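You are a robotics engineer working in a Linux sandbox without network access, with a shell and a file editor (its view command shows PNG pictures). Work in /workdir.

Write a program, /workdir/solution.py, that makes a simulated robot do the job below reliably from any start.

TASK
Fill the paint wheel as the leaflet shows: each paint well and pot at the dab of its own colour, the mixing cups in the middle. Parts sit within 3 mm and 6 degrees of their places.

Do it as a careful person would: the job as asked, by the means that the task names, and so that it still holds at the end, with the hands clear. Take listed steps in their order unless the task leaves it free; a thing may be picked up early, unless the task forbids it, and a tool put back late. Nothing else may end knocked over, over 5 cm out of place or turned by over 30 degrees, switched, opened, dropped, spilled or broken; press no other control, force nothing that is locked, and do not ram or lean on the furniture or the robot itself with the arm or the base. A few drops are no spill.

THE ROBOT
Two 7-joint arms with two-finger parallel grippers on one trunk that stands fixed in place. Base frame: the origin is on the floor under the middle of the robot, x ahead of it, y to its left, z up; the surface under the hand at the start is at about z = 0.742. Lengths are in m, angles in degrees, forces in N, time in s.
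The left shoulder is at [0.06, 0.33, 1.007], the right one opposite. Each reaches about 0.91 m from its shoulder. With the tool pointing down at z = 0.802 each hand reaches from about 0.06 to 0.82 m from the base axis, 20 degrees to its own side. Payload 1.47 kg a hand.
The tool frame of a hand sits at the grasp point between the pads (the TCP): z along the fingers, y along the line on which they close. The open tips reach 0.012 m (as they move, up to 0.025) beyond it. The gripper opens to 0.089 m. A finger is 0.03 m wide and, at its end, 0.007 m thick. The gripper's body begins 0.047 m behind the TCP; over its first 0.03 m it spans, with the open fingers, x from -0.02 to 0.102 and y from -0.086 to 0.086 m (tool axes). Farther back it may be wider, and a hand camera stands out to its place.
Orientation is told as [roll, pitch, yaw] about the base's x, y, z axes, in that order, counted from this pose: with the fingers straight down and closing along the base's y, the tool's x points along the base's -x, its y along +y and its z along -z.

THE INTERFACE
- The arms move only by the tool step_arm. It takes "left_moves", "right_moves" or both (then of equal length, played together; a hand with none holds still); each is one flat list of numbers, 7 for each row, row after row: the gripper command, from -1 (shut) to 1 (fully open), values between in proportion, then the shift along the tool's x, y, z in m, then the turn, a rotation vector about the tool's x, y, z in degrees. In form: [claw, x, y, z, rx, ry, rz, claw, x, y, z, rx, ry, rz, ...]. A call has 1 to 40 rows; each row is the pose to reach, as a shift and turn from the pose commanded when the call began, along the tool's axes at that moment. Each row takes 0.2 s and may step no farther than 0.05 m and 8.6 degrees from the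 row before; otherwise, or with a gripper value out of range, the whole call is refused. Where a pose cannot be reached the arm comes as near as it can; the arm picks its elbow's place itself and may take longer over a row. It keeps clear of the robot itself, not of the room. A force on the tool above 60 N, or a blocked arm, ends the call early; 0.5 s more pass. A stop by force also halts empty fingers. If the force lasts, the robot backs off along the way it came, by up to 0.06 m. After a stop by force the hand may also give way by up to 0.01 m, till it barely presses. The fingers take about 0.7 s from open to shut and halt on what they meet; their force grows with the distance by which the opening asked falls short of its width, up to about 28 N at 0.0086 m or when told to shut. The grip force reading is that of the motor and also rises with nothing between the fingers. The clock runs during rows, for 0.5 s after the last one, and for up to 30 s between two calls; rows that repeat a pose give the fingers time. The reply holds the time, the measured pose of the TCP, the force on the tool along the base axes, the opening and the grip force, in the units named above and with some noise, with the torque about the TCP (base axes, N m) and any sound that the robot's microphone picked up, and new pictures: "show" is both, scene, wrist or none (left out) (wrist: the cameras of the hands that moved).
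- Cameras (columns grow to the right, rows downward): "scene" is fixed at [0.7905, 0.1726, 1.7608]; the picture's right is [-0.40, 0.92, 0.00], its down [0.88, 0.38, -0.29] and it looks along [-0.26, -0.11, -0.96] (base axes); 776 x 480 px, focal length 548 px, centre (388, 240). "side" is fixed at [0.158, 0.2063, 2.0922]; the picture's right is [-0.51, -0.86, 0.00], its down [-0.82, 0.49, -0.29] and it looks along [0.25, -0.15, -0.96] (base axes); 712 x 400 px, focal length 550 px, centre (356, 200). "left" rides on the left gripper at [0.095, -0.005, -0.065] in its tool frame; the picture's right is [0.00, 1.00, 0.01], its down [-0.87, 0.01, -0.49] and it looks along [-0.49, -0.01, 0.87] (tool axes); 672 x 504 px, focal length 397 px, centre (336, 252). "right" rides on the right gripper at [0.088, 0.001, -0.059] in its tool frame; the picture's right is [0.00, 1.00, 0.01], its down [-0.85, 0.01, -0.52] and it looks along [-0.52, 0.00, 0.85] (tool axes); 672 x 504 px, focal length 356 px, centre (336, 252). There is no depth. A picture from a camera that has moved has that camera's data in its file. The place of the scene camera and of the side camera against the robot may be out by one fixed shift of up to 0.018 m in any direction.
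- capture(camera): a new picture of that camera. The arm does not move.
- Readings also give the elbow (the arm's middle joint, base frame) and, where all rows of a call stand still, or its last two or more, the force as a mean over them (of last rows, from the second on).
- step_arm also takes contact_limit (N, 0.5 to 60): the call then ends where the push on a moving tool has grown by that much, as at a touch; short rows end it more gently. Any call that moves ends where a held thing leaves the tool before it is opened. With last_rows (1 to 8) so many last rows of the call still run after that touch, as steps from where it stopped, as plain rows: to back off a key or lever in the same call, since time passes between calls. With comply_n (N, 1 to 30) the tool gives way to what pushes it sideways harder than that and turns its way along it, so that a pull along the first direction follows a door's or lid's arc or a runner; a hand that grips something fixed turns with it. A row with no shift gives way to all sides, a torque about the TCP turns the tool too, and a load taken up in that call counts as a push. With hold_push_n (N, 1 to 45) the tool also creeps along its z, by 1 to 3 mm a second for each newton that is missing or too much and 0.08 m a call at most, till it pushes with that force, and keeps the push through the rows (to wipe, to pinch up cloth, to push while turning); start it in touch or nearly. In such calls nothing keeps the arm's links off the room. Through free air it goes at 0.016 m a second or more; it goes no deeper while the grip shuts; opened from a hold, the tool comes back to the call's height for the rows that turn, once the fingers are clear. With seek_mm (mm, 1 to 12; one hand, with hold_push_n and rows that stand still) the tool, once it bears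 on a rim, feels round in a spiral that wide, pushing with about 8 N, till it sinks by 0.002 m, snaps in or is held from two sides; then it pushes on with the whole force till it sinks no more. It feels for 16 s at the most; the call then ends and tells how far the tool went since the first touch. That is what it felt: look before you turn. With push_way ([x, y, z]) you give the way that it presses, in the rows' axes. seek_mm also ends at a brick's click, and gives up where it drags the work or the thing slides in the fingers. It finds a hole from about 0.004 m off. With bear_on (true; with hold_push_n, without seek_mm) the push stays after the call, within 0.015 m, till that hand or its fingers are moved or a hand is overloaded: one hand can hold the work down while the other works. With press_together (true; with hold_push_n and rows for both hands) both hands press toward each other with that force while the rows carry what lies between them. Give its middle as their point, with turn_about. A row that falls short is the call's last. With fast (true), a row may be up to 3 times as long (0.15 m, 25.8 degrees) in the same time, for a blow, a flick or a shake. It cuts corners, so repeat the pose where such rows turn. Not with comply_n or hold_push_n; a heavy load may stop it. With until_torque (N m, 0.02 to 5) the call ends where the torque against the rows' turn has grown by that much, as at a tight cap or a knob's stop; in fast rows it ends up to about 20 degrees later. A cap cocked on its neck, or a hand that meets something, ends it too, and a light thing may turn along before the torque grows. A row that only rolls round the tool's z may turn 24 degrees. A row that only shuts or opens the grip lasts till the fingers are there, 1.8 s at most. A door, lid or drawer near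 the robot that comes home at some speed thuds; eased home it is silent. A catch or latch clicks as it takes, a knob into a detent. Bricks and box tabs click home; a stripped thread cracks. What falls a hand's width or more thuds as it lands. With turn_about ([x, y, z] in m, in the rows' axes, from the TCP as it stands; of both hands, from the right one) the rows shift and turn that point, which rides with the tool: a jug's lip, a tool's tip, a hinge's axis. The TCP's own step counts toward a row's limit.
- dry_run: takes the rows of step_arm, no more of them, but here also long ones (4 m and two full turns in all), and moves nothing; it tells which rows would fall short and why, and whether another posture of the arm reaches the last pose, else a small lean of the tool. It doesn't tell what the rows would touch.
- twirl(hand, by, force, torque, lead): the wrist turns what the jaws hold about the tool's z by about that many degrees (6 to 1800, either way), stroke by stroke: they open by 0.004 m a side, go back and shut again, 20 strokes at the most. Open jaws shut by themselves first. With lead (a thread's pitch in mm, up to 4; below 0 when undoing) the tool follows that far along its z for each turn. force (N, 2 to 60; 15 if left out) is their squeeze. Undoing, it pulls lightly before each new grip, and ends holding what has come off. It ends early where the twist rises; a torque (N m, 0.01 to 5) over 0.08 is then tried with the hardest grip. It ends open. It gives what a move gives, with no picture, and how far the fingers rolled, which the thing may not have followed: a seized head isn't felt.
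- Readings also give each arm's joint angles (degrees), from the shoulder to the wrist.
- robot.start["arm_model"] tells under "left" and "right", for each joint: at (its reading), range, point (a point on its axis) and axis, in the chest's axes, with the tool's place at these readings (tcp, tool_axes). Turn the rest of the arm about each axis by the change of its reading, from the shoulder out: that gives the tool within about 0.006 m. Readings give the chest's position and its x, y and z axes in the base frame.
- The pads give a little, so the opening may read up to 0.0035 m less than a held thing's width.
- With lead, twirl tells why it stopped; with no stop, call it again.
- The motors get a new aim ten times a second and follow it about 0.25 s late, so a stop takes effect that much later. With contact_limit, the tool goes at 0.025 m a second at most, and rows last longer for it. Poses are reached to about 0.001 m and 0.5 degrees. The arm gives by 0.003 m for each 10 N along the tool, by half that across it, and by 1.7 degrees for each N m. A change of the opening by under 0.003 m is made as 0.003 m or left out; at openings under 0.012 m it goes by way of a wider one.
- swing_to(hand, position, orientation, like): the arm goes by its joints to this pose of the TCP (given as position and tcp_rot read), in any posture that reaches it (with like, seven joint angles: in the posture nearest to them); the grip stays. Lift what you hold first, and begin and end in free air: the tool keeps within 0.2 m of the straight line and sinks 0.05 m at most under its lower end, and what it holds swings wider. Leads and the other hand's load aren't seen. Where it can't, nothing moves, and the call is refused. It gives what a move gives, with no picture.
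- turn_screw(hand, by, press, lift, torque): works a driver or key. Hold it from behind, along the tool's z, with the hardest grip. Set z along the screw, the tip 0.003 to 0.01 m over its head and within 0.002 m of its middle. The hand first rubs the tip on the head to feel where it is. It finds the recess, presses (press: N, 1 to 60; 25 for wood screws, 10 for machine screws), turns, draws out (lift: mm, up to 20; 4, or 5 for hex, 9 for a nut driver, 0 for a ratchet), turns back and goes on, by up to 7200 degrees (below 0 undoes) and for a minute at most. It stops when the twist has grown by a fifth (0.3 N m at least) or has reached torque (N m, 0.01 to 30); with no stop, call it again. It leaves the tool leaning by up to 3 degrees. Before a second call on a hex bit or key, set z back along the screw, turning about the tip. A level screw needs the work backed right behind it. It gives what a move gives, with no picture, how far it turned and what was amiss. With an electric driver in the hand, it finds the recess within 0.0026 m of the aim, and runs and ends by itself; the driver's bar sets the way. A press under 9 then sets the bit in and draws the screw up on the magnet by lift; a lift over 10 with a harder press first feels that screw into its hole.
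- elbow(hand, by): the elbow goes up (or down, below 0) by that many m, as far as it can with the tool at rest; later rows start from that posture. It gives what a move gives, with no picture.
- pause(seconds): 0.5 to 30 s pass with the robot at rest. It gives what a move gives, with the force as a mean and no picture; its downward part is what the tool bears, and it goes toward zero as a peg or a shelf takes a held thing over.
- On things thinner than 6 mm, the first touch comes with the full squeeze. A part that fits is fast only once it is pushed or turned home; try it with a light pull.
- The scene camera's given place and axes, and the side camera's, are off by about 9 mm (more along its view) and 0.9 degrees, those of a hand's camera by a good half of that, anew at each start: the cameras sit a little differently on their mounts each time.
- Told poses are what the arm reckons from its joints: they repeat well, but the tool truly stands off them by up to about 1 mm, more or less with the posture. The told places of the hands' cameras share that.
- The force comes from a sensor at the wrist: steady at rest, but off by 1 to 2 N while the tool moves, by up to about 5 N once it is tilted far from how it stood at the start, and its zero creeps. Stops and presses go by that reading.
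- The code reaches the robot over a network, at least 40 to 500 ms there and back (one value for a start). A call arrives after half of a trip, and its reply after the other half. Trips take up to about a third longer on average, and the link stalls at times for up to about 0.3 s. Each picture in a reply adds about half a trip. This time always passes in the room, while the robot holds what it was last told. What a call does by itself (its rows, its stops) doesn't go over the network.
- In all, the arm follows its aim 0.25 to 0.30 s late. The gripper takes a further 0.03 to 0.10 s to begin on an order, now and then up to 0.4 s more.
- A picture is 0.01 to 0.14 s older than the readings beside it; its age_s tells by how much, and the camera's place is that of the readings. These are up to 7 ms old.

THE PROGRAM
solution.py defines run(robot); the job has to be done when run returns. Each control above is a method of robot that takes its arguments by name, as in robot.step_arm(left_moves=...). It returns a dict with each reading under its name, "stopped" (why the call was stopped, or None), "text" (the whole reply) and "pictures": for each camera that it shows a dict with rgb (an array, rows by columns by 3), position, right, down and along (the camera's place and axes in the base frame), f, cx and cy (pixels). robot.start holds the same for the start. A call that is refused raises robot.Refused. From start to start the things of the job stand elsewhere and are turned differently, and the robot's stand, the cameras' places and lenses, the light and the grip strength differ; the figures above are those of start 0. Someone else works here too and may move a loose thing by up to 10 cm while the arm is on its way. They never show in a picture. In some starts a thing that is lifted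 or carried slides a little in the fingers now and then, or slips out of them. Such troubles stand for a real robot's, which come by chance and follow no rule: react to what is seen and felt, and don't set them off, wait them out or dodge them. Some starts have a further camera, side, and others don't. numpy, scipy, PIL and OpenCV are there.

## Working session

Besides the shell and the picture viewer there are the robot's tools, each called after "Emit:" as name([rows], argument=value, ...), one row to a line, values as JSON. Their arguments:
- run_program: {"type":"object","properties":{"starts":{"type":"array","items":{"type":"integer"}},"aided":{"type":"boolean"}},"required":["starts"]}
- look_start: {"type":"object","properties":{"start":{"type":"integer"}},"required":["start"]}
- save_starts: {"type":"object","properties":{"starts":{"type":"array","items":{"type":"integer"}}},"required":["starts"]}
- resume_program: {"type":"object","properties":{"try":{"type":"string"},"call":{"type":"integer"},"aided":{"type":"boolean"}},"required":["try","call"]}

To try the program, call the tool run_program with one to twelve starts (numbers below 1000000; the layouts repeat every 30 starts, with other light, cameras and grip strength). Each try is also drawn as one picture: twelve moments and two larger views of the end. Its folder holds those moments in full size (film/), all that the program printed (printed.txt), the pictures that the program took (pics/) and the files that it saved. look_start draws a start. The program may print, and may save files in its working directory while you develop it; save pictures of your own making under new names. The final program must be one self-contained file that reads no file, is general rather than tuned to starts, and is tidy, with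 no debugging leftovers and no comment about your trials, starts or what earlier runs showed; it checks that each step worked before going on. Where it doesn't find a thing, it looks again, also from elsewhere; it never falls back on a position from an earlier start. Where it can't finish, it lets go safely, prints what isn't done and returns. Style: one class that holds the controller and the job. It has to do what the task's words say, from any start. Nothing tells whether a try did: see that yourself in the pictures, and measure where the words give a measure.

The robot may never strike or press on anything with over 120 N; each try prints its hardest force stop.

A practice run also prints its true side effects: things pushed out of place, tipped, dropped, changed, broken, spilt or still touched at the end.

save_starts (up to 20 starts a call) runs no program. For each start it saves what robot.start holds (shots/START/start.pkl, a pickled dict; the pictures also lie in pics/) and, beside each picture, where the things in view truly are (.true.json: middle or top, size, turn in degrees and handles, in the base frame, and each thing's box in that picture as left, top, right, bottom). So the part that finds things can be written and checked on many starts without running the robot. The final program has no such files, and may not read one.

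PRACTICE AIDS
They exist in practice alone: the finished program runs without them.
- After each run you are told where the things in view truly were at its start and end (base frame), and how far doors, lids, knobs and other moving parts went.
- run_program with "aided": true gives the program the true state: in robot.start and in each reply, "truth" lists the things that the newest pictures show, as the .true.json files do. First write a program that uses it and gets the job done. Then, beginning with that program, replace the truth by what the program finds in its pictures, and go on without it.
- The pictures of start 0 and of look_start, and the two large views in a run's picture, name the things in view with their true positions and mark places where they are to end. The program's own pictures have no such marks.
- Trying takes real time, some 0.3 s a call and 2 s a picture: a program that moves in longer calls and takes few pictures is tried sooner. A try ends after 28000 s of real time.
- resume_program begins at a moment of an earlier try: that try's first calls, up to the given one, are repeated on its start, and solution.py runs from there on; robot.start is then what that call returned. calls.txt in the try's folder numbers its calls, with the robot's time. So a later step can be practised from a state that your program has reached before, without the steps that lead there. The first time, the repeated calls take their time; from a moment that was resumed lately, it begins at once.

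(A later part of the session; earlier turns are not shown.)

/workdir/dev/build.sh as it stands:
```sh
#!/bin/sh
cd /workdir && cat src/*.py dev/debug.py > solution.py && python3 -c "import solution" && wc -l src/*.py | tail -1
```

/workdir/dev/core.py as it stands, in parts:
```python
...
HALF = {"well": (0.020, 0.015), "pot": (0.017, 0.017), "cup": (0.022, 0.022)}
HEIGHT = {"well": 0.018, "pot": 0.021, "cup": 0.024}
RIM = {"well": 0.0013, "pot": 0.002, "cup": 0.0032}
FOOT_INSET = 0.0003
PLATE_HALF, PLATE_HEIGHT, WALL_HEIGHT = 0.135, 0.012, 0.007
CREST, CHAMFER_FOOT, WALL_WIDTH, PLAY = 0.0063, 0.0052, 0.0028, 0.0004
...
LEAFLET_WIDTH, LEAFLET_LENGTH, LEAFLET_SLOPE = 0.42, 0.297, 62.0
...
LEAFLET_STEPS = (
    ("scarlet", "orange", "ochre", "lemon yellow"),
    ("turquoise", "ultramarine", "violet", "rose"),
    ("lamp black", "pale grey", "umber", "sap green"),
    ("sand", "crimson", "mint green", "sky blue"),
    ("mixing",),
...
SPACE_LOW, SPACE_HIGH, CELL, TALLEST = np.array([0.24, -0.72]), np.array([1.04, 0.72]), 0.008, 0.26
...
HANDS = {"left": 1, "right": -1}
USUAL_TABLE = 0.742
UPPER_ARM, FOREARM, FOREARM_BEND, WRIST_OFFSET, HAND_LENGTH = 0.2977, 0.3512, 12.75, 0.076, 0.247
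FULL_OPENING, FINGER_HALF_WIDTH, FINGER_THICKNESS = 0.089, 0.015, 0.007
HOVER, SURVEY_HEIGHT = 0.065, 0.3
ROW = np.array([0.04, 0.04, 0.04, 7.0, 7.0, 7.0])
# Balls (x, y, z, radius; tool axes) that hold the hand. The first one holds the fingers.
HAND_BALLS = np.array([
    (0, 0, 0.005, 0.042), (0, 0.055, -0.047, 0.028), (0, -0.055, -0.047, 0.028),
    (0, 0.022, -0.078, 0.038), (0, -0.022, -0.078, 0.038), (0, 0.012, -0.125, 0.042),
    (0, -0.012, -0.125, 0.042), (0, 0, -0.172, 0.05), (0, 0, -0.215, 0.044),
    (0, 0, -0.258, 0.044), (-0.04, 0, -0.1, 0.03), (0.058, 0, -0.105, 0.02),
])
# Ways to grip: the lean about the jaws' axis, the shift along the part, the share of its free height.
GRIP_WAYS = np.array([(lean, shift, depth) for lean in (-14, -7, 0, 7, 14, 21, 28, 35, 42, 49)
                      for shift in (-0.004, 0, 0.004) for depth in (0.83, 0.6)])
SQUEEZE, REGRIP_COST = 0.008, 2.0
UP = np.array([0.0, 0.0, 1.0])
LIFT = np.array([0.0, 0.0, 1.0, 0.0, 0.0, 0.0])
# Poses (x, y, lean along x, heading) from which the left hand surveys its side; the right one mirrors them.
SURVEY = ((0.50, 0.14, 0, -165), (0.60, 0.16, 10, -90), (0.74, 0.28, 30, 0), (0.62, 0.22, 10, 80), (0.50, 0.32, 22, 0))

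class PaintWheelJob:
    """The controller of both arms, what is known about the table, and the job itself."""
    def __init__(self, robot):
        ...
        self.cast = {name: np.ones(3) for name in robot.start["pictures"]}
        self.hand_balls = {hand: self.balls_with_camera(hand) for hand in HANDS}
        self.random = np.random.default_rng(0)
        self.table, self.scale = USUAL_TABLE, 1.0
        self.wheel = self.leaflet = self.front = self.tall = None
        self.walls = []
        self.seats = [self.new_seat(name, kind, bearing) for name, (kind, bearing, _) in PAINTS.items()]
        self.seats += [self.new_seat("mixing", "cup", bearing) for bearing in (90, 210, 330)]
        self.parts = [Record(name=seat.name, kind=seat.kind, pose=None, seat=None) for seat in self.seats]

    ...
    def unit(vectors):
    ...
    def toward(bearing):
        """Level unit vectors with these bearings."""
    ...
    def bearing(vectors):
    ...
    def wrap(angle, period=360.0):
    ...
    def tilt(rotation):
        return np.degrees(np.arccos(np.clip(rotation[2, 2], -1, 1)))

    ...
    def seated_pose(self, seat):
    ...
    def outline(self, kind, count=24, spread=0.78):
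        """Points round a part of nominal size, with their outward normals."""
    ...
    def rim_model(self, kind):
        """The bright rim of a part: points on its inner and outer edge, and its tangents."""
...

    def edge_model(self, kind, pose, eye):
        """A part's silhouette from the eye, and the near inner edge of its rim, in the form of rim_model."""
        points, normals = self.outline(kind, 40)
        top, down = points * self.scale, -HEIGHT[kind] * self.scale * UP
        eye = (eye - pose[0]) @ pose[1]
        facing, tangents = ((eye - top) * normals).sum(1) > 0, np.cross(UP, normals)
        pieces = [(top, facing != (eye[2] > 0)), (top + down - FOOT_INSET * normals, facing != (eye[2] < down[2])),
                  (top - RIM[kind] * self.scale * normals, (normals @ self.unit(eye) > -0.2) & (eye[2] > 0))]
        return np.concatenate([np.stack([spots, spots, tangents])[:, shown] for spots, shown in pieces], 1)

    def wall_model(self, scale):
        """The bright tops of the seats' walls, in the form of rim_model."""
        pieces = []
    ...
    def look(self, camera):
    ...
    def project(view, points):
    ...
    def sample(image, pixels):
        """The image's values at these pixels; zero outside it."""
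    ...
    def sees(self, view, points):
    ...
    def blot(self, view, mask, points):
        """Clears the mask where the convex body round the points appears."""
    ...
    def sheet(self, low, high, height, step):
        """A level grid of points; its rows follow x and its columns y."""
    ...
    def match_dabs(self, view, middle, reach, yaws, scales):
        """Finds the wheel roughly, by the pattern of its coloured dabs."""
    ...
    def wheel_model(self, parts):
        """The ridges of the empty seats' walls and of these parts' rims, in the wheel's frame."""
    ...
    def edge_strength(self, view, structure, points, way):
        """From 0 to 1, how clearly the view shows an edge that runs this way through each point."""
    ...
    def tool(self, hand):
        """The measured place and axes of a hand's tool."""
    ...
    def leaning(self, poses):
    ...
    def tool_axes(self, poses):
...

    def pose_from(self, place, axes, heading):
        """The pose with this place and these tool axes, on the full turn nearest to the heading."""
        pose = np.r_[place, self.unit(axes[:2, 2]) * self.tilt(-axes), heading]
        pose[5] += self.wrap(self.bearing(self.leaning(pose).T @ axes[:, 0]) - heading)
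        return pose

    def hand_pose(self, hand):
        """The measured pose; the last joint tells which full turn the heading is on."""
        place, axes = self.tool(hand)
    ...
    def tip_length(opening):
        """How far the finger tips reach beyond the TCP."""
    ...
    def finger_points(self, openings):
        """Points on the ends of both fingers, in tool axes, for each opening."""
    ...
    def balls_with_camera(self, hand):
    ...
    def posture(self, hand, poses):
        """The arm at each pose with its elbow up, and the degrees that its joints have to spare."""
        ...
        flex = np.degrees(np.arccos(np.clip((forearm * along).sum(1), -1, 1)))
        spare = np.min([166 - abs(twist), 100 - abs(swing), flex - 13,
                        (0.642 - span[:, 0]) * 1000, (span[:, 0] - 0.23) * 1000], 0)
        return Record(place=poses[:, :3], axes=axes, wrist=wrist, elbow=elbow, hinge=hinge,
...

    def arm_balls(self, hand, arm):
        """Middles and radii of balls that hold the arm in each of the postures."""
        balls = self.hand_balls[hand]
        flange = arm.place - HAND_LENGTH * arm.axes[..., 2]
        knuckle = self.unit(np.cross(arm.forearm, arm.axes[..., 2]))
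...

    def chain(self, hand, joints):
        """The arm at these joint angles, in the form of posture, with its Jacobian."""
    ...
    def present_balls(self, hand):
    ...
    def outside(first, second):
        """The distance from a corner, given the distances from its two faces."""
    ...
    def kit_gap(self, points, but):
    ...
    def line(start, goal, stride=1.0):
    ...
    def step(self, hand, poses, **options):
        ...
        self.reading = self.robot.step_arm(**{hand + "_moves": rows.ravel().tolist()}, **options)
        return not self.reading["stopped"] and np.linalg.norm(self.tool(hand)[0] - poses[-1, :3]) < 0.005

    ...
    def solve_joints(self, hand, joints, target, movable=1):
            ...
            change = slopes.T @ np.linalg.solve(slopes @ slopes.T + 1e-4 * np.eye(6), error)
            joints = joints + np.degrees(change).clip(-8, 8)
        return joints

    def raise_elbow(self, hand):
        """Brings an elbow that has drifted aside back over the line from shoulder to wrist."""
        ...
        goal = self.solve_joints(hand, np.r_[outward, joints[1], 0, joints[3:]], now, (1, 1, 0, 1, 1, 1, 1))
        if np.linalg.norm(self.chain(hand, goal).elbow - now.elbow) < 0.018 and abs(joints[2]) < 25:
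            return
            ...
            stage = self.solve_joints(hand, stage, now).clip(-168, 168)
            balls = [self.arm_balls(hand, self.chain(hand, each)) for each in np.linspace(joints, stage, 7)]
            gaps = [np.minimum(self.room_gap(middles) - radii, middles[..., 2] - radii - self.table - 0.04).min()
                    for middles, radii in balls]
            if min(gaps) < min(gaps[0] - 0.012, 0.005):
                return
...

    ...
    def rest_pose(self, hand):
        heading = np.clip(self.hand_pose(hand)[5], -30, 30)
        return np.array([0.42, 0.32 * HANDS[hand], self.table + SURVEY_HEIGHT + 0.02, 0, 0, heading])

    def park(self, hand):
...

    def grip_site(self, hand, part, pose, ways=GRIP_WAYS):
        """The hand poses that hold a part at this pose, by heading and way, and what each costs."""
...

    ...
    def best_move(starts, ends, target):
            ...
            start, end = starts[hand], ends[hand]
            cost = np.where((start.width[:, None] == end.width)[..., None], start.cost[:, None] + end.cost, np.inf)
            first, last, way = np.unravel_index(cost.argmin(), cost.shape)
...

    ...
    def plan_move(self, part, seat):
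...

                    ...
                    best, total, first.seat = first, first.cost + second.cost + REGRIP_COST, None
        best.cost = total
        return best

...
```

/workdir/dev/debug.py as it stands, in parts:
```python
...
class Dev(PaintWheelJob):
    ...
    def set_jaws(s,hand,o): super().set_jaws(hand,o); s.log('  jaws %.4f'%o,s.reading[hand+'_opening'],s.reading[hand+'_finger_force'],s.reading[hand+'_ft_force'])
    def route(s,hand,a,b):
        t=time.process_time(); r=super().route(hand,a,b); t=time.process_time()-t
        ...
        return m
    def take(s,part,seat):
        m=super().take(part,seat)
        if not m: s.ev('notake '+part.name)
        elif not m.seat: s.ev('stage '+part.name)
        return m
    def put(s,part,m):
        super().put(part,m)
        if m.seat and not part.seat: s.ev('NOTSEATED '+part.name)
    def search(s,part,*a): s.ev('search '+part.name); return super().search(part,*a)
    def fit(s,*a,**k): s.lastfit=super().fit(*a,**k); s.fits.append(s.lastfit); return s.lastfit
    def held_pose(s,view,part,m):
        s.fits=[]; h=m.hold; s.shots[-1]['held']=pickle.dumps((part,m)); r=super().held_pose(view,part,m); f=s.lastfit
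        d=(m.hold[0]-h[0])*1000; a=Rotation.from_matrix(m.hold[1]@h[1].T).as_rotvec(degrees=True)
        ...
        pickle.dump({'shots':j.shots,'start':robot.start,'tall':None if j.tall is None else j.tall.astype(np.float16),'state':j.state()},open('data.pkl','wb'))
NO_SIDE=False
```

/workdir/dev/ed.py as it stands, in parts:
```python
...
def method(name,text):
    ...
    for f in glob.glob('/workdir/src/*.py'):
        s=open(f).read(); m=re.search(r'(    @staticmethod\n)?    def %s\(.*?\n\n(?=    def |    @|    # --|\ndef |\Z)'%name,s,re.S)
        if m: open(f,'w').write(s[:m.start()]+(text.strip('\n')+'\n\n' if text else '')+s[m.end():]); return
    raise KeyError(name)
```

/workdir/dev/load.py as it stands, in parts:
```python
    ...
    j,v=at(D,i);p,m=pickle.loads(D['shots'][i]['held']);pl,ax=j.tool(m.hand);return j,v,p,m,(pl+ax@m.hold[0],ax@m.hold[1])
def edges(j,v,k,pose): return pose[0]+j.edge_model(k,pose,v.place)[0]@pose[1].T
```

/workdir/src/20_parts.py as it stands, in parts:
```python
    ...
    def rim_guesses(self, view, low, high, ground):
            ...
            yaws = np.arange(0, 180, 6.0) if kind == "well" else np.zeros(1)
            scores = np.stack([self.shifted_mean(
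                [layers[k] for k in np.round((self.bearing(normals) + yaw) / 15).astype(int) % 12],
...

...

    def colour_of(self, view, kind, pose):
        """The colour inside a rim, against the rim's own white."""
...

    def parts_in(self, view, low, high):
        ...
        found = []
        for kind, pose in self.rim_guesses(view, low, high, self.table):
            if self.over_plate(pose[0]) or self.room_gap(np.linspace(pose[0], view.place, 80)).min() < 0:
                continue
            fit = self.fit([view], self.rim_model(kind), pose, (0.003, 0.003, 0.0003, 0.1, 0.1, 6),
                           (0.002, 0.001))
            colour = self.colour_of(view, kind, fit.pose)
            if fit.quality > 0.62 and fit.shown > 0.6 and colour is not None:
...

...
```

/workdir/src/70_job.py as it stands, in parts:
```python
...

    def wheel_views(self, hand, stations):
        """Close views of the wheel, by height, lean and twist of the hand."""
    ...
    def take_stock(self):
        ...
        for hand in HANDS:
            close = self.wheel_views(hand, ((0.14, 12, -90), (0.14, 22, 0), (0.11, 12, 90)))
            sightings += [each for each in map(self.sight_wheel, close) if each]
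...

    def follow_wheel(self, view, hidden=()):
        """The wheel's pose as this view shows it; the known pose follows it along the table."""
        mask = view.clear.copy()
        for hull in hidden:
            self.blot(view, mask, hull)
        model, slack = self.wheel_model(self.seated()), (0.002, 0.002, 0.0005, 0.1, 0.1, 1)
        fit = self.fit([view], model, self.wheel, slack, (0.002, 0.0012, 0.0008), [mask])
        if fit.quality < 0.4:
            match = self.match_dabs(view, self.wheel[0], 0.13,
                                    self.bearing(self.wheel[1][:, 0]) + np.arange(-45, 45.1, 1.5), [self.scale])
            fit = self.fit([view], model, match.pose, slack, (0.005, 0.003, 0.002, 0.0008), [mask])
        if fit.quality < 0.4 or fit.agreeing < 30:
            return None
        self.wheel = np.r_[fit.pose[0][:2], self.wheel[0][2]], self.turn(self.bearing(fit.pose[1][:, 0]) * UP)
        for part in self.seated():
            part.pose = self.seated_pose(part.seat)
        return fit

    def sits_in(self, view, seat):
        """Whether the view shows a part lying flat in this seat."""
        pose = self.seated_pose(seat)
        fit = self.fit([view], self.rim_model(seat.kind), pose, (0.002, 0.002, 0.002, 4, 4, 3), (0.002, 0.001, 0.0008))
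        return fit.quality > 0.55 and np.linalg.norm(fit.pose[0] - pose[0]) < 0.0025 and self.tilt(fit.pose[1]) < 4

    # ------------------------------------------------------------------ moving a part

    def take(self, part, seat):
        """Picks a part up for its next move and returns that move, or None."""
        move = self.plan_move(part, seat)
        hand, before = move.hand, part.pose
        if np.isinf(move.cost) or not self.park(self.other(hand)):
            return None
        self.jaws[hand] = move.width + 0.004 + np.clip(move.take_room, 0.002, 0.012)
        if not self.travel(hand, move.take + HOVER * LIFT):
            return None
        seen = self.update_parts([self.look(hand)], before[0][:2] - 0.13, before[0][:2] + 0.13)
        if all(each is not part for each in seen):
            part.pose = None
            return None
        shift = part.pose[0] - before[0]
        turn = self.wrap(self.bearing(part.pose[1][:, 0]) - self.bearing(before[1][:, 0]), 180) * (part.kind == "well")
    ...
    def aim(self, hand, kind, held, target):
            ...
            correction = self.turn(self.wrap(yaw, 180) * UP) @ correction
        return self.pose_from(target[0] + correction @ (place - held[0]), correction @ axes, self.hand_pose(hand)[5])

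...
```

```bash
cd /workdir && cp -r src src_v1 && cd dev && cat > e1.py <<'E'
from ed import *
sub('FOOT_INSET = 0.0003\n','''# A part's edges as seen from its side: the insets of the rim's far and near edge and of the foot, the rim's rise.
EDGES = {"well": (0.0001, 0.0014, 0.0002, 0), "pot": (0.0005, 0.0022, 0.0004, 0), "cup": (0.0013, 0.0016, 0.0006, 0.001)}
WELL_DIAGONAL, DIAGONAL_BEARING = 0.048, 35.5
''')
sub('''GRIP_WAYS = np.array([(lean, shift, depth) for lean in (-14, -7, 0, 7, 14, 21, 28, 35, 42, 49)
                      for shift in (-0.004, 0, 0.004) for depth in (0.83, 0.6)])''',
'''GRIP_WAYS = np.array([(lean, shift, depth) for lean in (-14, -7, 0, 7, 14, 21, 28, 35, 40, 44, 48, 52)
                      for shift in (-0.009, -0.004, 0, 0.004) for depth in (0.83, 0.6)])''')
sub('ROW = np.array([0.04, 0.04, 0.04, 7.0, 7.0, 7.0])','ROW = np.array([0.04, 0.04, 0.04, 6.8, 6.8, 6.8])')
sub('USUAL_TABLE = 0.742','USUAL_TABLE, NEAREST_WALL = 0.742, 0.475')
sub('(0.50, 0.32, 22, 0))','(0.50, 0.30, 22, 0))')
sub('''        self.walls = []
        self.seats =''','''        self.walls = [(self.toward(side), NEAREST_WALL) for side in (90, 270)]
        self.seats =''')
sub('pose=None, seat=None) for seat','pose=None, seat=None, lost_at=None) for seat')
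method('edge_model','''
    def edge_model(self, kind, pose, eye):
        """A part's silhouette from the eye, and the near inner edge of its rim, in the form of rim_model."""
        points, normals = self.outline(kind, 40)
        far, near, foot, rise = EDGES[kind]
        eye = (eye - pose[0]) @ pose[1] / self.scale
        facing, tangents = ((eye - points) * normals).sum(1) > 0, np.cross(UP, normals)
        pieces = [(points - far * normals + rise * UP, facing != (eye[2] > 0)),
                  (points - foot * normals - HEIGHT[kind] * UP, facing != (eye[2] < -HEIGHT[kind])),
                  (points - near * normals + rise * UP, (normals @ self.unit(eye) > -0.2) & (eye[2] > 0))]
        return np.concatenate([np.stack([spots * self.scale] * 2 + [tangents])[:, shown] for spots, shown in pieces], 1)
''')
method('pose_from','''
    def pose_from(self, place, axes, heading):
        """The poses with these places and tool axes, on the full turn nearest to the heading."""
        poses = np.concatenate([place, self.unit(axes[..., :2, 2]) * self.tilt(-axes)[..., None], 0 * place[..., :1]], -1)
        ahead = np.einsum("...ji,...j->...i", self.leaning(poses), axes[..., 0])
        poses[..., 5] = heading + self.wrap(self.bearing(ahead) - heading)
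        return poses
''')
sub('rotation[2, 2], -1, 1','rotation[..., 2, 2], -1, 1')
sub('''    @staticmethod
    def combinations(''','''    def levelling(self, rotation):
        """The shortest turn that stands a thing with these axes upright."""
        return self.turn(self.unit(np.cross(rotation[:, 2], UP)) * self.tilt(rotation))

    @staticmethod
    def combinations(''')
method('shifted_mean','''
    @staticmethod
    def shifted_mean(layers, offsets, border):
        """The mean of the layers, each read at its own offset; a border is cut off all round."""
        shape = np.array(layers[0].shape) - 2 * border
        total = np.zeros(shape, layers[0].dtype)
        for layer, corner in zip(layers, np.round(offsets).astype(int) + border):
            total += layer[tuple(map(slice, corner, corner + shape))]
        return total / np.float32(len(layers))
''')
# ---- parts
sub('''        for kind, pose in self.rim_guesses(view, low, high, self.table):
            if self.over_plate(pose[0]) or self.room_gap(np.linspace(pose[0], view.place, 80)).min() < 0:
                continue
            fit = self.fit([view], self.rim_model(kind), pose, (0.003, 0.003, 0.0003, 0.1, 0.1, 6),
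                           (0.002, 0.001))
''','''        known = [(part.kind, part.pose) for part in self.located() if self.on_table(part)]
        for kind, pose in self.rim_guesses(view, low, high, self.table) + known:
            if self.over_plate(pose[0]) or not self.sees(view, pose[0]) or self.on_leaflet(view, pose[0]):
                continue
            fit = self.fit([view], self.rim_model(kind), pose, (0.003, 0.003, 0.0001, 0.1, 0.1, 6))
''')
sub('''    def colour_of(''','''    def on_table(self, part):
        """Whether a part stands flat on the bare table."""
        return self.tilt(part.pose[1]) < 4 and part.pose[0][2] < self.table + HEIGHT[part.kind] * self.scale + 0.003

    def on_leaflet(self, view, point):
        """Whether the leaflet lies in the view's line of sight to the point."""
        return self.leaflet_gap(np.linspace(point, view.place, 80)).min() < 0

    def colour_of(''')
open('/workdir/src/20_parts.py','a').write('''    def tumbled_guesses(self, views, kind, place):
        """Poses of any tilt near a place at which the views show something like a part's rim."""
        step, border = 0.002, 14
        extent = 0.12 + border * step
        heights = 0.013 + step * np.arange(-border, 26 + border)
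        grid = self.sheet(place[:2] - extent, place[:2] + extent, self.table, step) + heights[:, None, None, None] * UP
        ridges, shown = [], []
        for view in views:
            pixels = self.project(view, grid)
            ridge = cv2.morphologyEx(cv2.GaussianBlur(view.pale, (0, 0), 0.8), cv2.MORPH_TOPHAT, np.ones((7, 7)))
            shown.append(self.sample(view.clear, pixels))
            ridges.append(shown[-1] * self.sample(cv2.dilate(np.clip(ridge / 0.08 - 0.3, 0, 1), np.ones((3, 3))), pixels))
        points, eyes = self.rim_model(kind)[:2, ::2].mean(0), self.unit(np.array([view.place for view in views]) - place)
        inner = grid[(slice(border, -border),) * 3]
        best, chosen, rotations = np.zeros(inner.shape[:3], np.float32), np.zeros(inner.shape[:3], int), []
        for tilt in np.linspace(0, 90, 8):
            for axis in self.toward(np.linspace(0, 360, 1 + int(27 * np.sin(np.radians(tilt))), endpoint=False)):
                facing = np.flatnonzero(eyes @ self.turn(tilt * axis)[:, 2] > 0.2)
                if len(facing) < 2:
                    continue
                agreed = np.uint8(12 * (sum(ridges[k] for k in facing) / (sum(shown[k] for k in facing) + 0.2)) ** 2)
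                for spin in np.arange(0, 180, 12.0) if kind == "well" else [0]:
                    rotations.append(self.turn(tilt * axis) @ self.turn(spin * UP))
                    score = self.shifted_mean([agreed] * len(points), np.roll(points @ rotations[-1].T, 1, 1) / step, border)
                    chosen[score > best] = len(rotations) - 1
                    best = np.maximum(best, score)
        peaks = np.argwhere((best > 3) & (best == ndimage.maximum_filter(best, 5)))
        peaks = sorted(map(tuple, peaks), key=lambda peak: -best[peak])
        return [(inner[peak], rotations[chosen[peak]]) for peak in peaks[:120]]

    def find_tumbled(self, views, part, place):
        """The pose of a part that may lie tilted on other things near a place, or None."""
        others = np.array([each.pose[0] for each in self.located()] + [np.zeros(3)])
        best = Record(agreeing=0, pose=None)
        for pose in self.tumbled_guesses(views, part.kind, place):
            ground = self.wheel[0][2] if self.over_plate(pose[0], -0.01) else self.table
            if np.linalg.norm(others - pose[0], axis=1).min() < 0.014 or pose[0][2] < ground + 0.012:
                continue
            facing = [view for view in views if self.unit(view.place - pose[0]) @ pose[1][:, 2] > 0.15]
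            if len(facing) < 2:
                continue
            fit = self.fit(facing, self.rim_model(part.kind), pose, (0.003, 0.003, 0.003, 8, 8, 8))
            colours = [self.colour_of(view, part.kind, fit.pose) for view in facing]
            colours = [colour for colour in colours if colour is not None]
            if (fit.quality > 0.55 and fit.agreeing > max(best.agreeing, 45)
                    and colours and self.colour_misfit(part.name, colours) < 0.3):
                best = fit
        return best.pose

''')
# ---- motion
method('room_gap','''
    def leaflet_gap(self, points):
        behind, beside, above = np.moveaxis((points - self.leaflet[0]) @ self.leaflet[1], -1, 0)
        run, rise = self.toward(LEAFLET_SLOPE)[:2]
        wedge = np.maximum(above * run - behind * rise, above - LEAFLET_LENGTH * rise)
        return self.outside(abs(beside) - LEAFLET_WIDTH / 2, wedge)

    def room_gap(self, points):
        """How far points lie from the walls, the leaflet and the tall things on the table."""
        gaps = [np.ones(points.shape[:-1])] + [points @ normal + distance for normal, distance in self.walls]
        if self.tall is not None:
            cells = np.moveaxis(points - np.r_[SPACE_LOW, self.table], -1, 0) / CELL
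            gaps.append(ndimage.map_coordinates(self.tall, cells, order=1, cval=1.0))
        if self.leaflet:
            gaps.append(self.leaflet_gap(points))
        return np.min(gaps, 0)
''')
method('freedom','''
    def freedom(self, hand, poses, gripping=False):
        """The gap round the arm at each pose, and what it has to spare in joints and height.

        For a grip, the other arm counts as parked and the hand may come down between the parts.
        """
        arm, other = self.posture(hand, poses), self.other(hand)
        middles, radii = self.arm_balls(hand, arm)
        if gripping:
            others = self.arm_balls(other, self.posture(other, self.rest_pose(other)[None]))[0][0]
            headroom = middles[:, 1:, 2] - self.table
            low = (headroom - radii[1:] < 0.06) & (arm.spare > 0)[:, None]
            if low.any():
                headroom[low] = np.minimum(headroom[low] - 0.01, self.kit_gap(middles[:, 1:][low], None))
            headroom -= radii[1:]
        else:
            others = self.present_balls(other)[0]
            raised = self.over_plate(middles, 0.02) if self.wheel else True
            headroom = middles[..., 2] - radii - self.table - self.scale * (HEIGHT["cup"] + PLATE_HEIGHT * raised)
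        to_other = (cdist(middles.reshape(-1, 3), others) - radii).min(1).reshape(middles.shape[:2])
        return Record(gap=(np.minimum(self.room_gap(middles), to_other - 0.02) - radii).min(1),
                      spare=np.minimum(arm.spare, 1000 * headroom.min(1) - 3), twist=arm.twist)
''')
sub('''[166 - abs(twist), 100 - abs(swing), flex - 13,
                        (0.642 - span[:, 0]) * 1000,''','''[163 - abs(twist), 97 - abs(swing), flex - 9,
                        (0.645 - span[:, 0]) * 1000,''')
sub('poses[-1, :3]) < 0.005','poses[-1, :3]) < 0.009')
sub('''            joints = joints + np.degrees(change).clip(-8, 8)
''','''            joints = joints + np.degrees(change).clip(-8, 8)
            if abs(change).max() < 1e-4:
                break
''')
sub('''    def raise_elbow(self, hand):''','''    def joint_gap(self, hand, joints):
        """How far the arm stays from the room at these joint angles."""
        middles, radii = self.arm_balls(hand, self.chain(hand, joints))
        return (np.minimum(self.room_gap(middles), middles[..., 2] - self.table - 0.03) - radii).min()

    def raise_elbow(self, hand, allowed=0.018):''')
sub('now.elbow) < 0.018 and','now.elbow) < allowed and')
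sub('''            balls = [self.arm_balls(hand, self.chain(hand, each)) for each in np.linspace(joints, stage, 7)]
            gaps = [np.minimum(self.room_gap(middles) - radii, middles[..., 2] - radii - self.table - 0.04).min()
                    for middles, radii in balls]
''','''            gaps = [self.joint_gap(hand, each) for each in np.linspace(joints, stage, 7)]
''')
method('travel','''
    def safe_rows(self, hand, poses):
        """How many of the poses the arm can follow before its drifting elbow takes it near the room."""
        joints = np.array(self.reading[hand + "_joint angles"], float)
        for count, (pose, planned) in enumerate(zip(poses, self.freedom(hand, poses).gap)):
            joints = self.solve_joints(hand, joints, self.posture(hand, pose[None]))
            if count and self.joint_gap(hand, joints) < min(0.012, planned - 0.012):
                return count
        return len(poses)

    def travel(self, hand, goal):
        """Takes a hand to a pose by a free way and lets it settle; tells whether it got there."""
        poses = self.route(hand, self.hand_pose(hand), np.asarray(goal, float))
        while poses is not None and len(poses):
            stretch = np.array_split(poses, len(poses) // 14 + 1)[0]
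            count = self.safe_rows(hand, stretch)
            if not self.step(hand, poses[np.r_[:count, count - 1]]):
                return False
            self.raise_elbow(hand, 0.018 if count == len(stretch) else 0.005)
            poses = poses[count:]
        return poses is not None
''')
sub('np.array([0.42, 0.32 * HANDS[hand]','np.array([0.42, 0.3 * HANDS[hand]')
# ---- grips
method('grip_site','''
    def grip_site(self, hand, part, pose):
        """The hand poses that hold a part at this pose, by turn and way, and what each costs."""
        if part.kind == "well":
            turns = np.add.outer((0, 180), (0, DIAGONAL_BEARING, 90, 180 - DIAGONAL_BEARING)).ravel()
            widths = np.tile((2 * HALF["well"][1], WELL_DIAGONAL, 2 * HALF["well"][0], WELL_DIAGONAL), 2) * self.scale
            sides = turns % 180
        else:
            turns = np.arange(0, 360, 15.0)
            widths, sides = np.full(len(turns), 2 * HALF[part.kind][0] * self.scale), 0 * turns
        row, way = np.indices((len(turns), len(GRIP_WAYS))).reshape(2, -1)
        (lean, shift, depth), turn, width = GRIP_WAYS[way].T, turns[row], widths[row]
        by_corners = sides[row] % 90 > 0
        axes = self.tool_axes(np.column_stack([np.zeros((len(turn), 3)), self.toward(turn)[:, :2] * lean[:, None], turn]))
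        aside = -0.01 * np.clip(lean / 25, -1, 1)
        sunk = (depth * (HEIGHT[part.kind] - WALL_HEIGHT) * self.scale
                - (FINGER_HALF_WIDTH - abs(aside)) * abs(np.sin(np.radians(lean))))
        place = (shift[:, None] * self.toward(turn) - sunk[:, None] * UP
                 - aside[:, None] * axes[..., 0] - self.tip_length(width)[:, None] * axes[..., 2])
        place, axes = pose[0] + place @ pose[1].T, pose[1] @ axes
        poses = self.pose_from(place, axes, 0)
        poses[:, 5] -= 360 * np.round(self.posture(hand, poses).twist / 360)
        possible = (self.posture(hand, poses).spare > 0) & ((shift == 0) | (part.kind == "well") & ~by_corners)
        cost, room = np.full(len(poses), np.inf), np.zeros(len(poses))
        if possible.any():
            low, high = (self.freedom(hand, poses[possible] + up * LIFT, gripping=True) for up in (0, HOVER))
            gap, spare = np.minimum(low.gap, high.gap), np.minimum(low.spare, high.spare)
            cost[possible] = np.where((gap > 0.003) & (spare > 0), 4 * np.maximum(1 - gap / 0.04, 0) ** 2
                                      + 3 * np.maximum(1 - spare / 15, 0) ** 2 + 0.3 * (low.twist / 160) ** 2, np.inf)
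            fingers = place[possible, None] + self.finger_points(width[possible] + 0.003) @ axes[possible].transpose(0, 2, 1)
            room[possible] = np.minimum(self.kit_gap(fingers, part), 3 * (fingers[..., 2] - self.table)).min(1)
        cost += (4 * np.maximum(1 - room / 0.005, 0) ** 2 + 0.5 * (lean / 25) ** 2 + 0.2 * (shift / 0.004) ** 2
                 + 2 * (1 - depth) + 2 * by_corners)
        cost[room < 0.0002] = np.inf
        shape = len(turns), len(GRIP_WAYS)
        return Record(poses=poses.reshape(shape + (6,)), cost=cost.reshape(shape), room=room.reshape(shape),
                      width=widths, sides=sides)
''')
sub('(start.width[:, None] == end.width)','(start.sides[:, None] == end.sides)')
sub('''        best.cost = total
''','''        best.part, best.cost = part, total
''')
# ---- job
method('wheel_views','''
    def close_views(self, hand, place, twists, leans=(12,)):
        """Views of a place from near by, one for each twist of the hand that there is room for."""
        self.park(self.other(hand))
        self.jaws[hand] = FULL_OPENING
        outward = self.unit((place - self.shoulder[hand]) * (1, 1, 0))
        lean, distance, swerve = self.combinations(np.arange(0, 49, 6), np.arange(0.23, 0.46, 0.03), (0, -25, 25)).T
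        eye, sight = self.camera_in_hand[hand]
        for twist, wanted in zip(twists, np.resize(leans, len(twists))):
            poses = np.column_stack([np.zeros((len(lean), 3)), np.outer(lean, outward[:2]),
                                     self.bearing(outward) + HANDS[hand] * twist + swerve])
            axes = self.tool_axes(poses)
            eyes = place - distance[:, None] * (axes @ sight)
            poses[:, :3] = eyes - axes @ eye
            room = self.freedom(hand, poses)
            cost = (abs(lean - wanted) / 30 + distance / 0.1 + abs(swerve) / 50
                    + 5 * (self.room_gap(np.linspace(place, eyes, 20)[2:]).min(0) < 0))
            cost[(room.gap < 0.02) | (room.spare < 10)] = np.inf
            if np.isfinite(cost.min()) and self.travel(hand, poses[cost.argmin()]):
                yield self.look(hand)
''')
sub('''self.wheel_views(hand, ((0.14, 12, -90), (0.14, 22, 0), (0.11, 12, 90)))''','''self.close_views(hand, self.wheel[0], (-90, 0, 90), (12, 24))''')
sub('''        self.hand_balls = {hand: self.balls_with_camera(hand) for hand in HANDS}
''','''        self.camera_in_hand = {hand: self.camera_line(hand) for hand in HANDS}
''')
method('balls_with_camera','''
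    def camera_line(self, hand):
        """The place of a hand's camera and its line of sight, in tool axes."""
        place, axes = self.tool(hand)
        picture = self.robot.start["pictures"][hand]
        return (np.array(picture["position"]) - place) @ axes, np.array(picture["along"]) @ axes
''')
sub('''        balls = self.hand_balls[hand]
''','''        eye, sight = self.camera_in_hand[hand]
        balls = np.vstack([HAND_BALLS, np.r_[eye - 0.016 * sight, 0.025]])
''')
s=open('/workdir/src/70_job.py').read()
a=s.index('    def follow_wheel')
s=s[:a]+'''    def follow_wheel(self, view, hidden=()):
        """Updates where the wheel lies on the table; tells whether the view shows it."""
        mask = view.clear.copy()
        for hull in hidden:
            self.blot(view, mask, hull)
        model, slack = self.wheel_model(self.seated()), (0.002, 0.002, 0.0005, 0.1, 0.1, 1)
        fit = self.fit([view], model, self.wheel, slack, (0.002, 0.0012, 0.0008), [mask])
        if fit.quality < 0.4 or fit.agreeing < 15:
            match = self.match_dabs(view, self.wheel[0], 0.13,
                                    self.bearing(self.wheel[1][:, 0]) + np.arange(-45, 45.1, 1.5), [self.scale])
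            fit = self.fit([view], model, match.pose, slack, (0.005, 0.003, 0.002, 0.0008), [mask])
            if fit.quality < 0.4 or fit.agreeing < 60:
                return False
        self.wheel = np.r_[fit.pose[0][:2], self.wheel[0][2]], self.turn(self.bearing(fit.pose[1][:, 0]) * UP)
        for part in self.seated():
            part.pose = self.seated_pose(part.seat)
        return True

    def sits_in(self, view, seat):
        """Whether the view shows a part lying flat in this seat."""
        pose = self.seated_pose(seat)
        fit = self.fit([view], self.rim_model(seat.kind), pose, (0.002, 0.002, 0.002, 4, 4, 3), (0.002, 0.001, 0.0008))
        return fit.quality > 0.55 and self.fills(seat, fit.pose)

    def fills(self, seat, pose):
        return np.linalg.norm(pose[0] - self.seated_pose(seat)[0]) < 0.0025 and self.tilt(pose[1]) < 4

    def nearer_hand(self, place):
        return min(HANDS, key=lambda hand: np.linalg.norm(place - self.shoulder[hand]))

    @staticmethod
    def lose(part, place):
        part.pose, part.seat, part.lost_at = None, None, place

    def look_round(self, part, place):
        """Looks for a part from several sides of a place, however it may lie there."""
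        place, views = np.r_[place[:2], self.table + 0.025], []
        for view in self.close_views(self.nearer_hand(place), place, (0, 100, -100, 50, -50, 145, -145), (24, 12, 12, 0, 0)):
            views.append(view)
            self.follow_wheel(view)
            if len(views) in (3, 5, 7) and self.place_by(views, part, place):
                return
        self.update_parts(views)

    def place_by(self, views, part, place):
        """Takes a lost part's pose from views of the place round it; tells whether they show it."""
        self.update_parts(views, place[:2] - 0.15, place[:2] + 0.15)
        upright, part.pose = part.pose, None
        part.pose = self.find_tumbled(views, part, upright[0] if upright else place) or upright
        for seat in self.seats:
            if part.pose and seat.name == part.name and self.fills(seat, part.pose):
                part.seat, part.pose = seat, self.seated_pose(seat)
        return bool(part.pose)

    def search(self, part):
        """Looks for a lost part: where it was last, on the whole table, and on the wheel."""
        if part.lost_at is not None:
            self.look_round(part, part.lost_at)
        if not part.pose:
            for hand in HANDS:
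                self.park(hand)
            self.update_parts([self.look(camera) for camera in self.fixed_cameras])
        for hand in HANDS:
            views = self.survey_views(hand)
            while not part.pose and (view := next(views, None)):
                self.update_parts([view])
        if not part.pose:
            self.look_round(part, self.wheel[0])

    # ------------------------------------------------------------------ moving a part

    def still_there(self, hand, part):
        """Whether the hand's camera shows the part; its pose and its neighbours' are updated."""
        view, top = self.look(hand), part.pose[0]
        if not self.on_table(part):
            fit = self.fit([view], self.rim_model(part.kind), part.pose, (0.002, 0.002, 0.0005, 1, 1, 3))
            part.pose = fit.pose
            return fit.quality > 0.5
        return any(each is part for each in self.update_parts([view], top[:2] - 0.13, top[:2] + 0.13))

    def take(self, move):
        """Picks the move's part up; tells whether the hand holds it."""
        hand, part, before = move.hand, move.part, move.part.pose
        if not self.park(self.other(hand)):
            return False
        self.jaws[hand] = move.width + 0.004 + np.clip(move.take_room, 0.002, 0.012)
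        if not self.travel(hand, move.take + HOVER * LIFT):
            return False
        if not self.still_there(hand, part):
            self.lose(part, before[0])
            return False
        shift = part.pose[0] - before[0]
        turn = self.wrap(self.bearing(part.pose[1][:, 0]) - self.bearing(before[1][:, 0]), 180) * (part.kind == "well")
        if np.linalg.norm(shift) > 0.005 or abs(turn) > 5:
            return False
        swivel = self.turn(turn * UP)
        move.take = self.pose_from(part.pose[0] + swivel @ (move.take[:3] - before[0]),
                                   swivel @ self.tool_axes(move.take), move.take[5])
        if (self.step(hand, self.line(self.hand_pose(hand), move.take + 0.025 * LIFT, 0.6))
                and self.step(hand, self.line(self.hand_pose(hand), move.take, 0.1), contact_limit=5)):
            self.set_jaws(hand, move.width - SQUEEZE)
        place, axes = self.tool(hand)
        move.origin, move.hold = part.pose, ((part.pose[0] - place) @ axes * (1, 0, 1), axes.T @ part.pose[1])
        self.lose(part, place)
        if not self.holds(move):
            self.set_jaws(hand, max(move.width, self.reading[hand + "_opening"]) + 0.004)
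        self.rise(hand)
        return self.holds(move)

    def holds(self, move):
        return self.jaws[move.hand] < move.width and -0.005 < self.reading[move.hand + "_opening"] - move.width < 0.003

    def rise(self, hand):
        pose = self.hand_pose(hand)
        self.step(hand, pose + np.outer((0.004, 0.011, 0.022, 0.042, HOVER, HOVER), LIFT))

    def held_pose(self, view, move):
        """Where the view shows the part in the fingers, in which it may have slid."""
        place, axes = self.tool(move.hand)
        kind, structure = move.part.kind, self.structure(view)

        def slid(x, z, pitch):
            return place + axes @ (move.hold[0] + (x, 0, z)), axes @ self.turn((0, pitch, 0)) @ move.hold[1]

        def fit_from(pose, slack, reaches):
            return self.fit([view], self.edge_model(kind, pose, view.place), pose, slack, reaches,
                            [np.ones_like(view.clear)])

        best = fit_from(slid(0, 0, 0), (0.0003, 0.0003, 0.0002, 0.1, 0.1, 0.1), (0.0012, 0.0008))
        if best.quality < 0.7:
            bar = max(best.quality + 0.15, 0.45)
            shifts = self.combinations(np.arange(-0.012, 0.0121, 0.001), [0], np.arange(-0.008, 0.0141, 0.001))
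            for pitch in (0, -5, 5, -10, 10, -16, 16, -23, 23, -30, 30):
                top, rotation = slid(0, 0, pitch)
                points, _, ways = self.edge_model(kind, (top, rotation), view.place) @ rotation.T
                score = self.edge_strength(view, structure, top + (shifts @ axes.T)[:, None] + points, ways).mean(1)
                x, _, z = shifts[score.argmax()]
                fit = fit_from(slid(x, z, pitch), (0.0007, 0.0007, 0.0007, 1.5, 1.5, 0.5), (0.0015, 0.0008))
                if fit.quality > bar:
                    best, bar = fit, fit.quality + 0.03
        move.hold = (best.pose[0] - place) @ axes, axes.T @ best.pose[1]
        return best.pose

    def aim(self, move, held):
        """The hand pose that brings the held part from its present pose to the move's target."""
        place, axes = self.tool(move.hand)
        target = self.seated_pose(move.seat) if move.seat else move.target
        correction = self.levelling(held[1])
        if move.part.kind == "well":
            yaw = self.bearing(target[1][:, 0]) - self.bearing(correction @ held[1][:, 0])
            correction = self.turn(self.wrap(yaw, 180) * UP) @ correction
        return self.pose_from(target[0] + correction @ (place - held[0]), correction @ axes,
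                              self.hand_pose(move.hand)[5])

    def lower(self, move):
        """Carries the held part over its target, looks, and lowers it; tells whether it came all the way down."""
        hand = move.hand
        for height in (HOVER, 2.5 * HOVER):
            if not self.travel(hand, move.leave + height * LIFT) or not self.holds(move):
                return False
            view = self.look(hand)
            held = self.held_pose(view, move)
            if not move.seat or self.follow_wheel(view, [self.hull(move.part.kind, held, 0.002)]):
                break
        move.leave = self.aim(move, held)
        above = move.leave + HOVER * LIFT
        if np.linalg.norm((above - self.hand_pose(hand)) / ROW) > 1 and not self.travel(hand, above):
            return False
        if self.step(hand, self.line(self.hand_pose(hand), move.leave + 0.02 * LIFT, 0.6)):
            self.step(hand, move.leave + np.outer(np.r_[0.016, 0.012, 0.0095:-0.0021:-0.0015], LIFT), contact_limit=9)
        return self.tool(hand)[0][2] - move.leave[2] < 0.003

    def let_go(self, hand):
        """Lowers whatever the hand holds till it bears on something, and leaves it there."""
        if self.reading[hand + "_opening"] > self.jaws[hand] + 0.002:
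            pose = self.hand_pose(hand)
            self.step(hand, self.line(pose, pose + (self.table + 0.028 - pose[2]) * LIFT, 0.3), contact_limit=5)
            self.set_jaws(hand, self.reading[hand + "_opening"] + 0.005)
            self.rise(hand)

    def put(self, move):
        """Sets the held part down at the move's target, or else where it came from, and looks where it is."""
        hand, part = move.hand, move.part
        for attempt in range(5):
            if attempt == 3:
                move.seat, move.target, move.leave, move.leave_room = None, move.origin, move.take, move.take_room
            down = self.lower(move)
            part.lost_at = self.tool(hand)[0]
            if down:
                self.set_jaws(hand, move.width + 0.003 + np.clip(move.leave_room, 0.001, 0.006))
            if part.lost_at[2] < move.leave[2] + HOVER / 2:
                self.rise(hand)
            if not self.holds(move):
                break
        self.let_go(hand)
        if down:
            view = self.look(hand)
            if not move.seat:
                self.update_parts([view], move.target[0][:2] - 0.05, move.target[0][:2] + 0.05)
                return
            part.seat, part.pose = move.seat, self.seated_pose(move.seat)
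            self.follow_wheel(view)
            if not self.sits_in(view, move.seat):
                self.lose(part, part.pose[0])

    # ------------------------------------------------------------------ the job

    def fill(self, seat):
        """Works on a seat till its part sits in it, or can't be brought there."""
        for _ in range(10):
            if any(part.seat is seat for part in self.parts):
                return
            loose = [part for part in self.parts if part.name == seat.name and not part.seat]
            for part in loose:
                if not part.pose:
                    self.search(part)
            if any(part.seat for part in loose):
                continue
            moves = [self.plan_move(part, seat) for part in loose if part.pose]
            move = min(moves, key=lambda move: move.cost, default=None)
            if not move or np.isinf(move.cost):
                return
            if self.take(move):
                self.put(move)

    def inspect(self):
        """Looks over the wheel, and counts any part as lost that no view shows in its seat."""
        doubtful = self.seated()
        for view in self.close_views(self.nearer_hand(self.wheel[0]), self.wheel[0] + 0.06 * UP, (0, 90, -90), (24, 12, 12)):
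            self.follow_wheel(view)
            doubtful = [part for part in doubtful if not self.sits_in(view, part.seat)]
            if not doubtful:
                break
        for part in doubtful:
            self.lose(part, part.pose[0])

    def fill_wheel(self):
        for _ in range(3):
            for name in sum(LEAFLET_STEPS, ()):
                seats = [seat for seat in self.seats if seat.name == name]
                for seat in sorted(seats, key=lambda seat: -self.seated_pose(seat)[0][0]):
                    self.fill(seat)
            self.inspect()
            if len(self.seated()) == len(self.seats):
                return

    def run(self):
        try:
            if self.take_stock():
                self.fill_wheel()
            else:
                print("The paint wheel wasn't found.")
        except self.robot.Refused as refusal:
            print(f"A move was refused: {refusal}")
        for hand in HANDS:
            with suppress(self.robot.Refused):
                self.let_go(hand)
                self.park(hand)
        missing = [f"{part.name} {part.kind}" for part in self.parts if not part.seat]
        print("Not done: " + ", ".join(missing) + "." if missing else "The paint wheel is filled.")


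def run(robot):
    PaintWheelJob(robot).run()
'''
open('/workdir/src/70_job.py','w').write(s)
# ---- debug appendix
sub('''    def take(s,part,seat):
        m=super().take(part,seat)
        if not m: s.ev('notake '+part.name)
        elif not m.seat: s.ev('stage '+part.name)
        return m
    def put(s,part,m):
        super().put(part,m)
        if m.seat and not part.seat: s.ev('NOTSEATED '+part.name)
''','''    def take(s,m):
        r=super().take(m)
        if not r: s.ev(('moved ' if m.part.pose else 'notake ')+m.part.name)
        elif not m.seat: s.ev('stage '+m.part.name)
        return r
    def lower(s,m):
        r=super().lower(m)
        if not r and s.holds(m): s.ev('high '+m.part.name)
        return r
    def put(s,m):
        super().put(m)
        if m.seat and not m.part.seat: s.ev('NOTSEATED')
    def find_tumbled(s,views,part,place):
        t=time.process_time(); r=super().find_tumbled(views,part,place); s.log('tumbled',part.name,place,r and r[0],'%.1fs'%(time.process_time()-t))
        s.ev('found z%.0f t%.0f'%((r[0][2]-s.table)*1000,s.tilt(r[1])) if r else 'notfound'); return r
    def inspect(s):
        n=len(s.seated()); super().inspect()
        if len(s.seated())<n: s.ev('INSPECT %d'%(n-len(s.seated())))
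''')
sub('''    def held_pose(s,view,part,m):
        s.fits=[]; h=m.hold; s.shots[-1]['held']=pickle.dumps((part,m)); r=super().held_pose(view,part,m)''','''    def held_pose(s,view,m):
        part=m.part; s.fits=[]; h=m.hold; s.shots[-1]['held']=pickle.dumps((part,m)); r=super().held_pose(view,m)''')
E
python3 e1.py && ./build.sh && cat > t9.py <<'E'
from load import *
for st in (0,3,4,5,6,7):
    D=run_(st); out=[]
    for i,s in enumerate(D['shots']):
        if 'held' in s:
            j,v,p,m,pose=held(D,i); m.part=p; h=m.hold; F=[]; of=j.fit
            j.fit=lambda *a,**k:(F.append(of(*a,**k)),F[-1])[1]
            j.held_pose(v,m); d=(m.hold[0]-h[0])*1000; a=Rotation.from_matrix(m.hold[1]@h[1].T).as_rotvec(degrees=True)
            if np.linalg.norm(d)>1.8 or F[0].quality<.55: print(st,i,p.name,'%.2f %.2f'%(F[0].quality,max(f.quality for f in F)),d.round(1),a.round(1))
E
python3 t9.py
```

```text
 1451 total
0 47 pale grey 0.50 0.90 [-12.2  -0.   -0.5] [ 0.2 29.1 -0. ]
0 50 umber 0.11 0.56 [-4.9 -0.2  6.6] [-0.1 -1.   0. ]
0 60 sand 0.52 0.54 [-0.2 -0.  -0.1] [-0.  0.  0.]
0 61 sand 0.54 0.56 [0.1 0.  0.1] [ 0. -0. -0.]
0 62 sand 0.54 0.54 [ 0.2 -0.1  0.1] [ 0. -0. -0.]
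0 65 crimson 0.49 0.52 [ 0.  -0.4  0. ] [ 0.  0. -0.]
0 68 mint green 0.16 0.56 [-4.3  0.  13. ] [-0.3  5.5 -0. ]
0 69 mint green 0.17 0.56 [-5.3  0.2 14.4] [-0.5  4.2 -0. ]
0 70 mint green 0.16 0.54 [-5.6  0.3 14.2] [-0.3  4.1 -0. ]
0 79 mixing 0.49 0.51 [-0.2 -0.4 -0.1] [ 0. -0. -0.]
3 25 ochre 0.53 0.53 [-0.2  0.1 -0.1] [ 0. -0. -0.]
3 63 sand 0.49 0.59 [0.3 0.3 0.1] [-0. -0. -0.]
3 66 crimson 0.38 0.45 [-0.2  0.2 -0. ] [-0.  0. -0.]
3 69 mint green 0.35 0.60 [-2.  -0.3  1.5] [-0.2  1.2 -0. ]
3 72 sky blue 0.49 0.60 [ 0. -0.  0.] [ 0. -0.  0.]
3 73 sky blue 0.51 0.52 [0.4 0.2 0.2] [-0.  0.  0.]
3 76 mixing 0.49 0.56 [-0.4 -0.1 -0.2] [-0.  0.  0.]
3 79 mixing 0.38 0.67 [-3.4 -0.1  2.4] [ 0.1 -0.1 -0. ]
3 82 mixing 0.54 0.71 [-2.2  0.1  2.1] [-0.   0.4 -0. ]
4 61 violet 0.47 0.81 [-1.1 -0.1  1.8] [ 0.2 -0.2 -0.1]
4 69 rose 0.47 0.63 [-1.9  0.1  0.9] [ 0.1 -0.8  0.2]
4 85 umber 0.54 0.89 [-1.5  0.2  1.9] [-0.2 -0.1 -0.1]
4 89 sap green 0.61 0.80 [-1.5  0.1  1.9] [-0.  -0.9  0.1]
4 92 sand 0.49 0.59 [-0.1  0.1 -0. ] [-0.  0. -0.]
4 106 mixing 0.40 0.60 [-1.8  0.3  0.4] [-0.3  1.  -0.1]
4 109 mixing 0.49 0.61 [0.1 0.  0.1] [-0. -0. -0.]
5 43 violet 0.51 0.69 [-1.5 -0.3  3.4] [-0.4  0.5  0.2]
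5 58 rose 0.29 0.77 [-3.2  0.1  4.6] [ 0.   2.1 -0. ]
5 86 mint green 0.46 0.69 [-2.2  0.3  2.9] [0.2 1.  0.1]
5 87 mint green 0.54 0.69 [0.1 0.1 0.1] [-0.  0. -0.]
5 90 sky blue 0.51 0.65 [-0.5 -0.1 -0.2] [-0.  0. -0.]
6 27 orange 0.54 0.54 [0.2 0.  0.1] [ 0.  0. -0.]
6 60 sand 0.38 0.60 [-4.5  0.1  5.2] [-0.3  2.7 -0.1]
6 63 crimson 0.30 0.44 [ 0.1 -0.   0.1] [-0.  0.  0.]
6 66 mint green 0.48 0.55 [-0.1  0.1 -0. ] [0. 0. 0.]
6 69 sky blue 0.50 0.64 [-0.2 -0.1 -0.1] [0. 0. 0.]
6 73 mixing 0.44 0.51 [ 0.  -0.1  0. ] [0. 0. 0.]
6 76 mixing 0.40 0.44 [-0.2  0.3 -0.1] [-0.  0.  0.]
7 23 orange 0.44 0.50 [0.2 0.2 0.2] [-0.  0. -0.]
7 27 ochre 0.44 0.71 [ 0.9 -0.7 -1.4] [0.5 1.  0.1]
7 66 crimson 0.44 0.45 [-0.7  0.  -0.3] [-0. -0. -0.]
7 69 mint green 0.60 0.83 [-1.7 -0.1  1.7] [-0.3  1.1 -0.1]
7 72 sky blue 0.53 0.73 [-1.4 -0.9  1.9] [-0.2  1.3 -0.1]
7 81 mixing 0.51 0.51 [-0.  -0.2 -0.1] [-0.  0. -0.]
```

```bash
cd /workdir/dev && python3 - <<'E'
from ed import *
sub('if best.quality < 0.7:','if best.quality < 0.33:')
sub('(0, -5, 5, -10, 10, -16, 16, -23, 23, -30, 30)','(0, -5, 5, -10, 10)')
sub('''    def route(s,hand,a,b):''','''    def rise(s,hand):
        if REF and traceback.extract_stack()[-2].name=='take': s.look(hand); s.shots[-1]['tag']='ref'
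        super().rise(hand)
    def route(s,hand,a,b):''')
sub('NO_SIDE=False','NO_SIDE=False; REF=True')
E
./build.sh
```

```text
 1451 total
```

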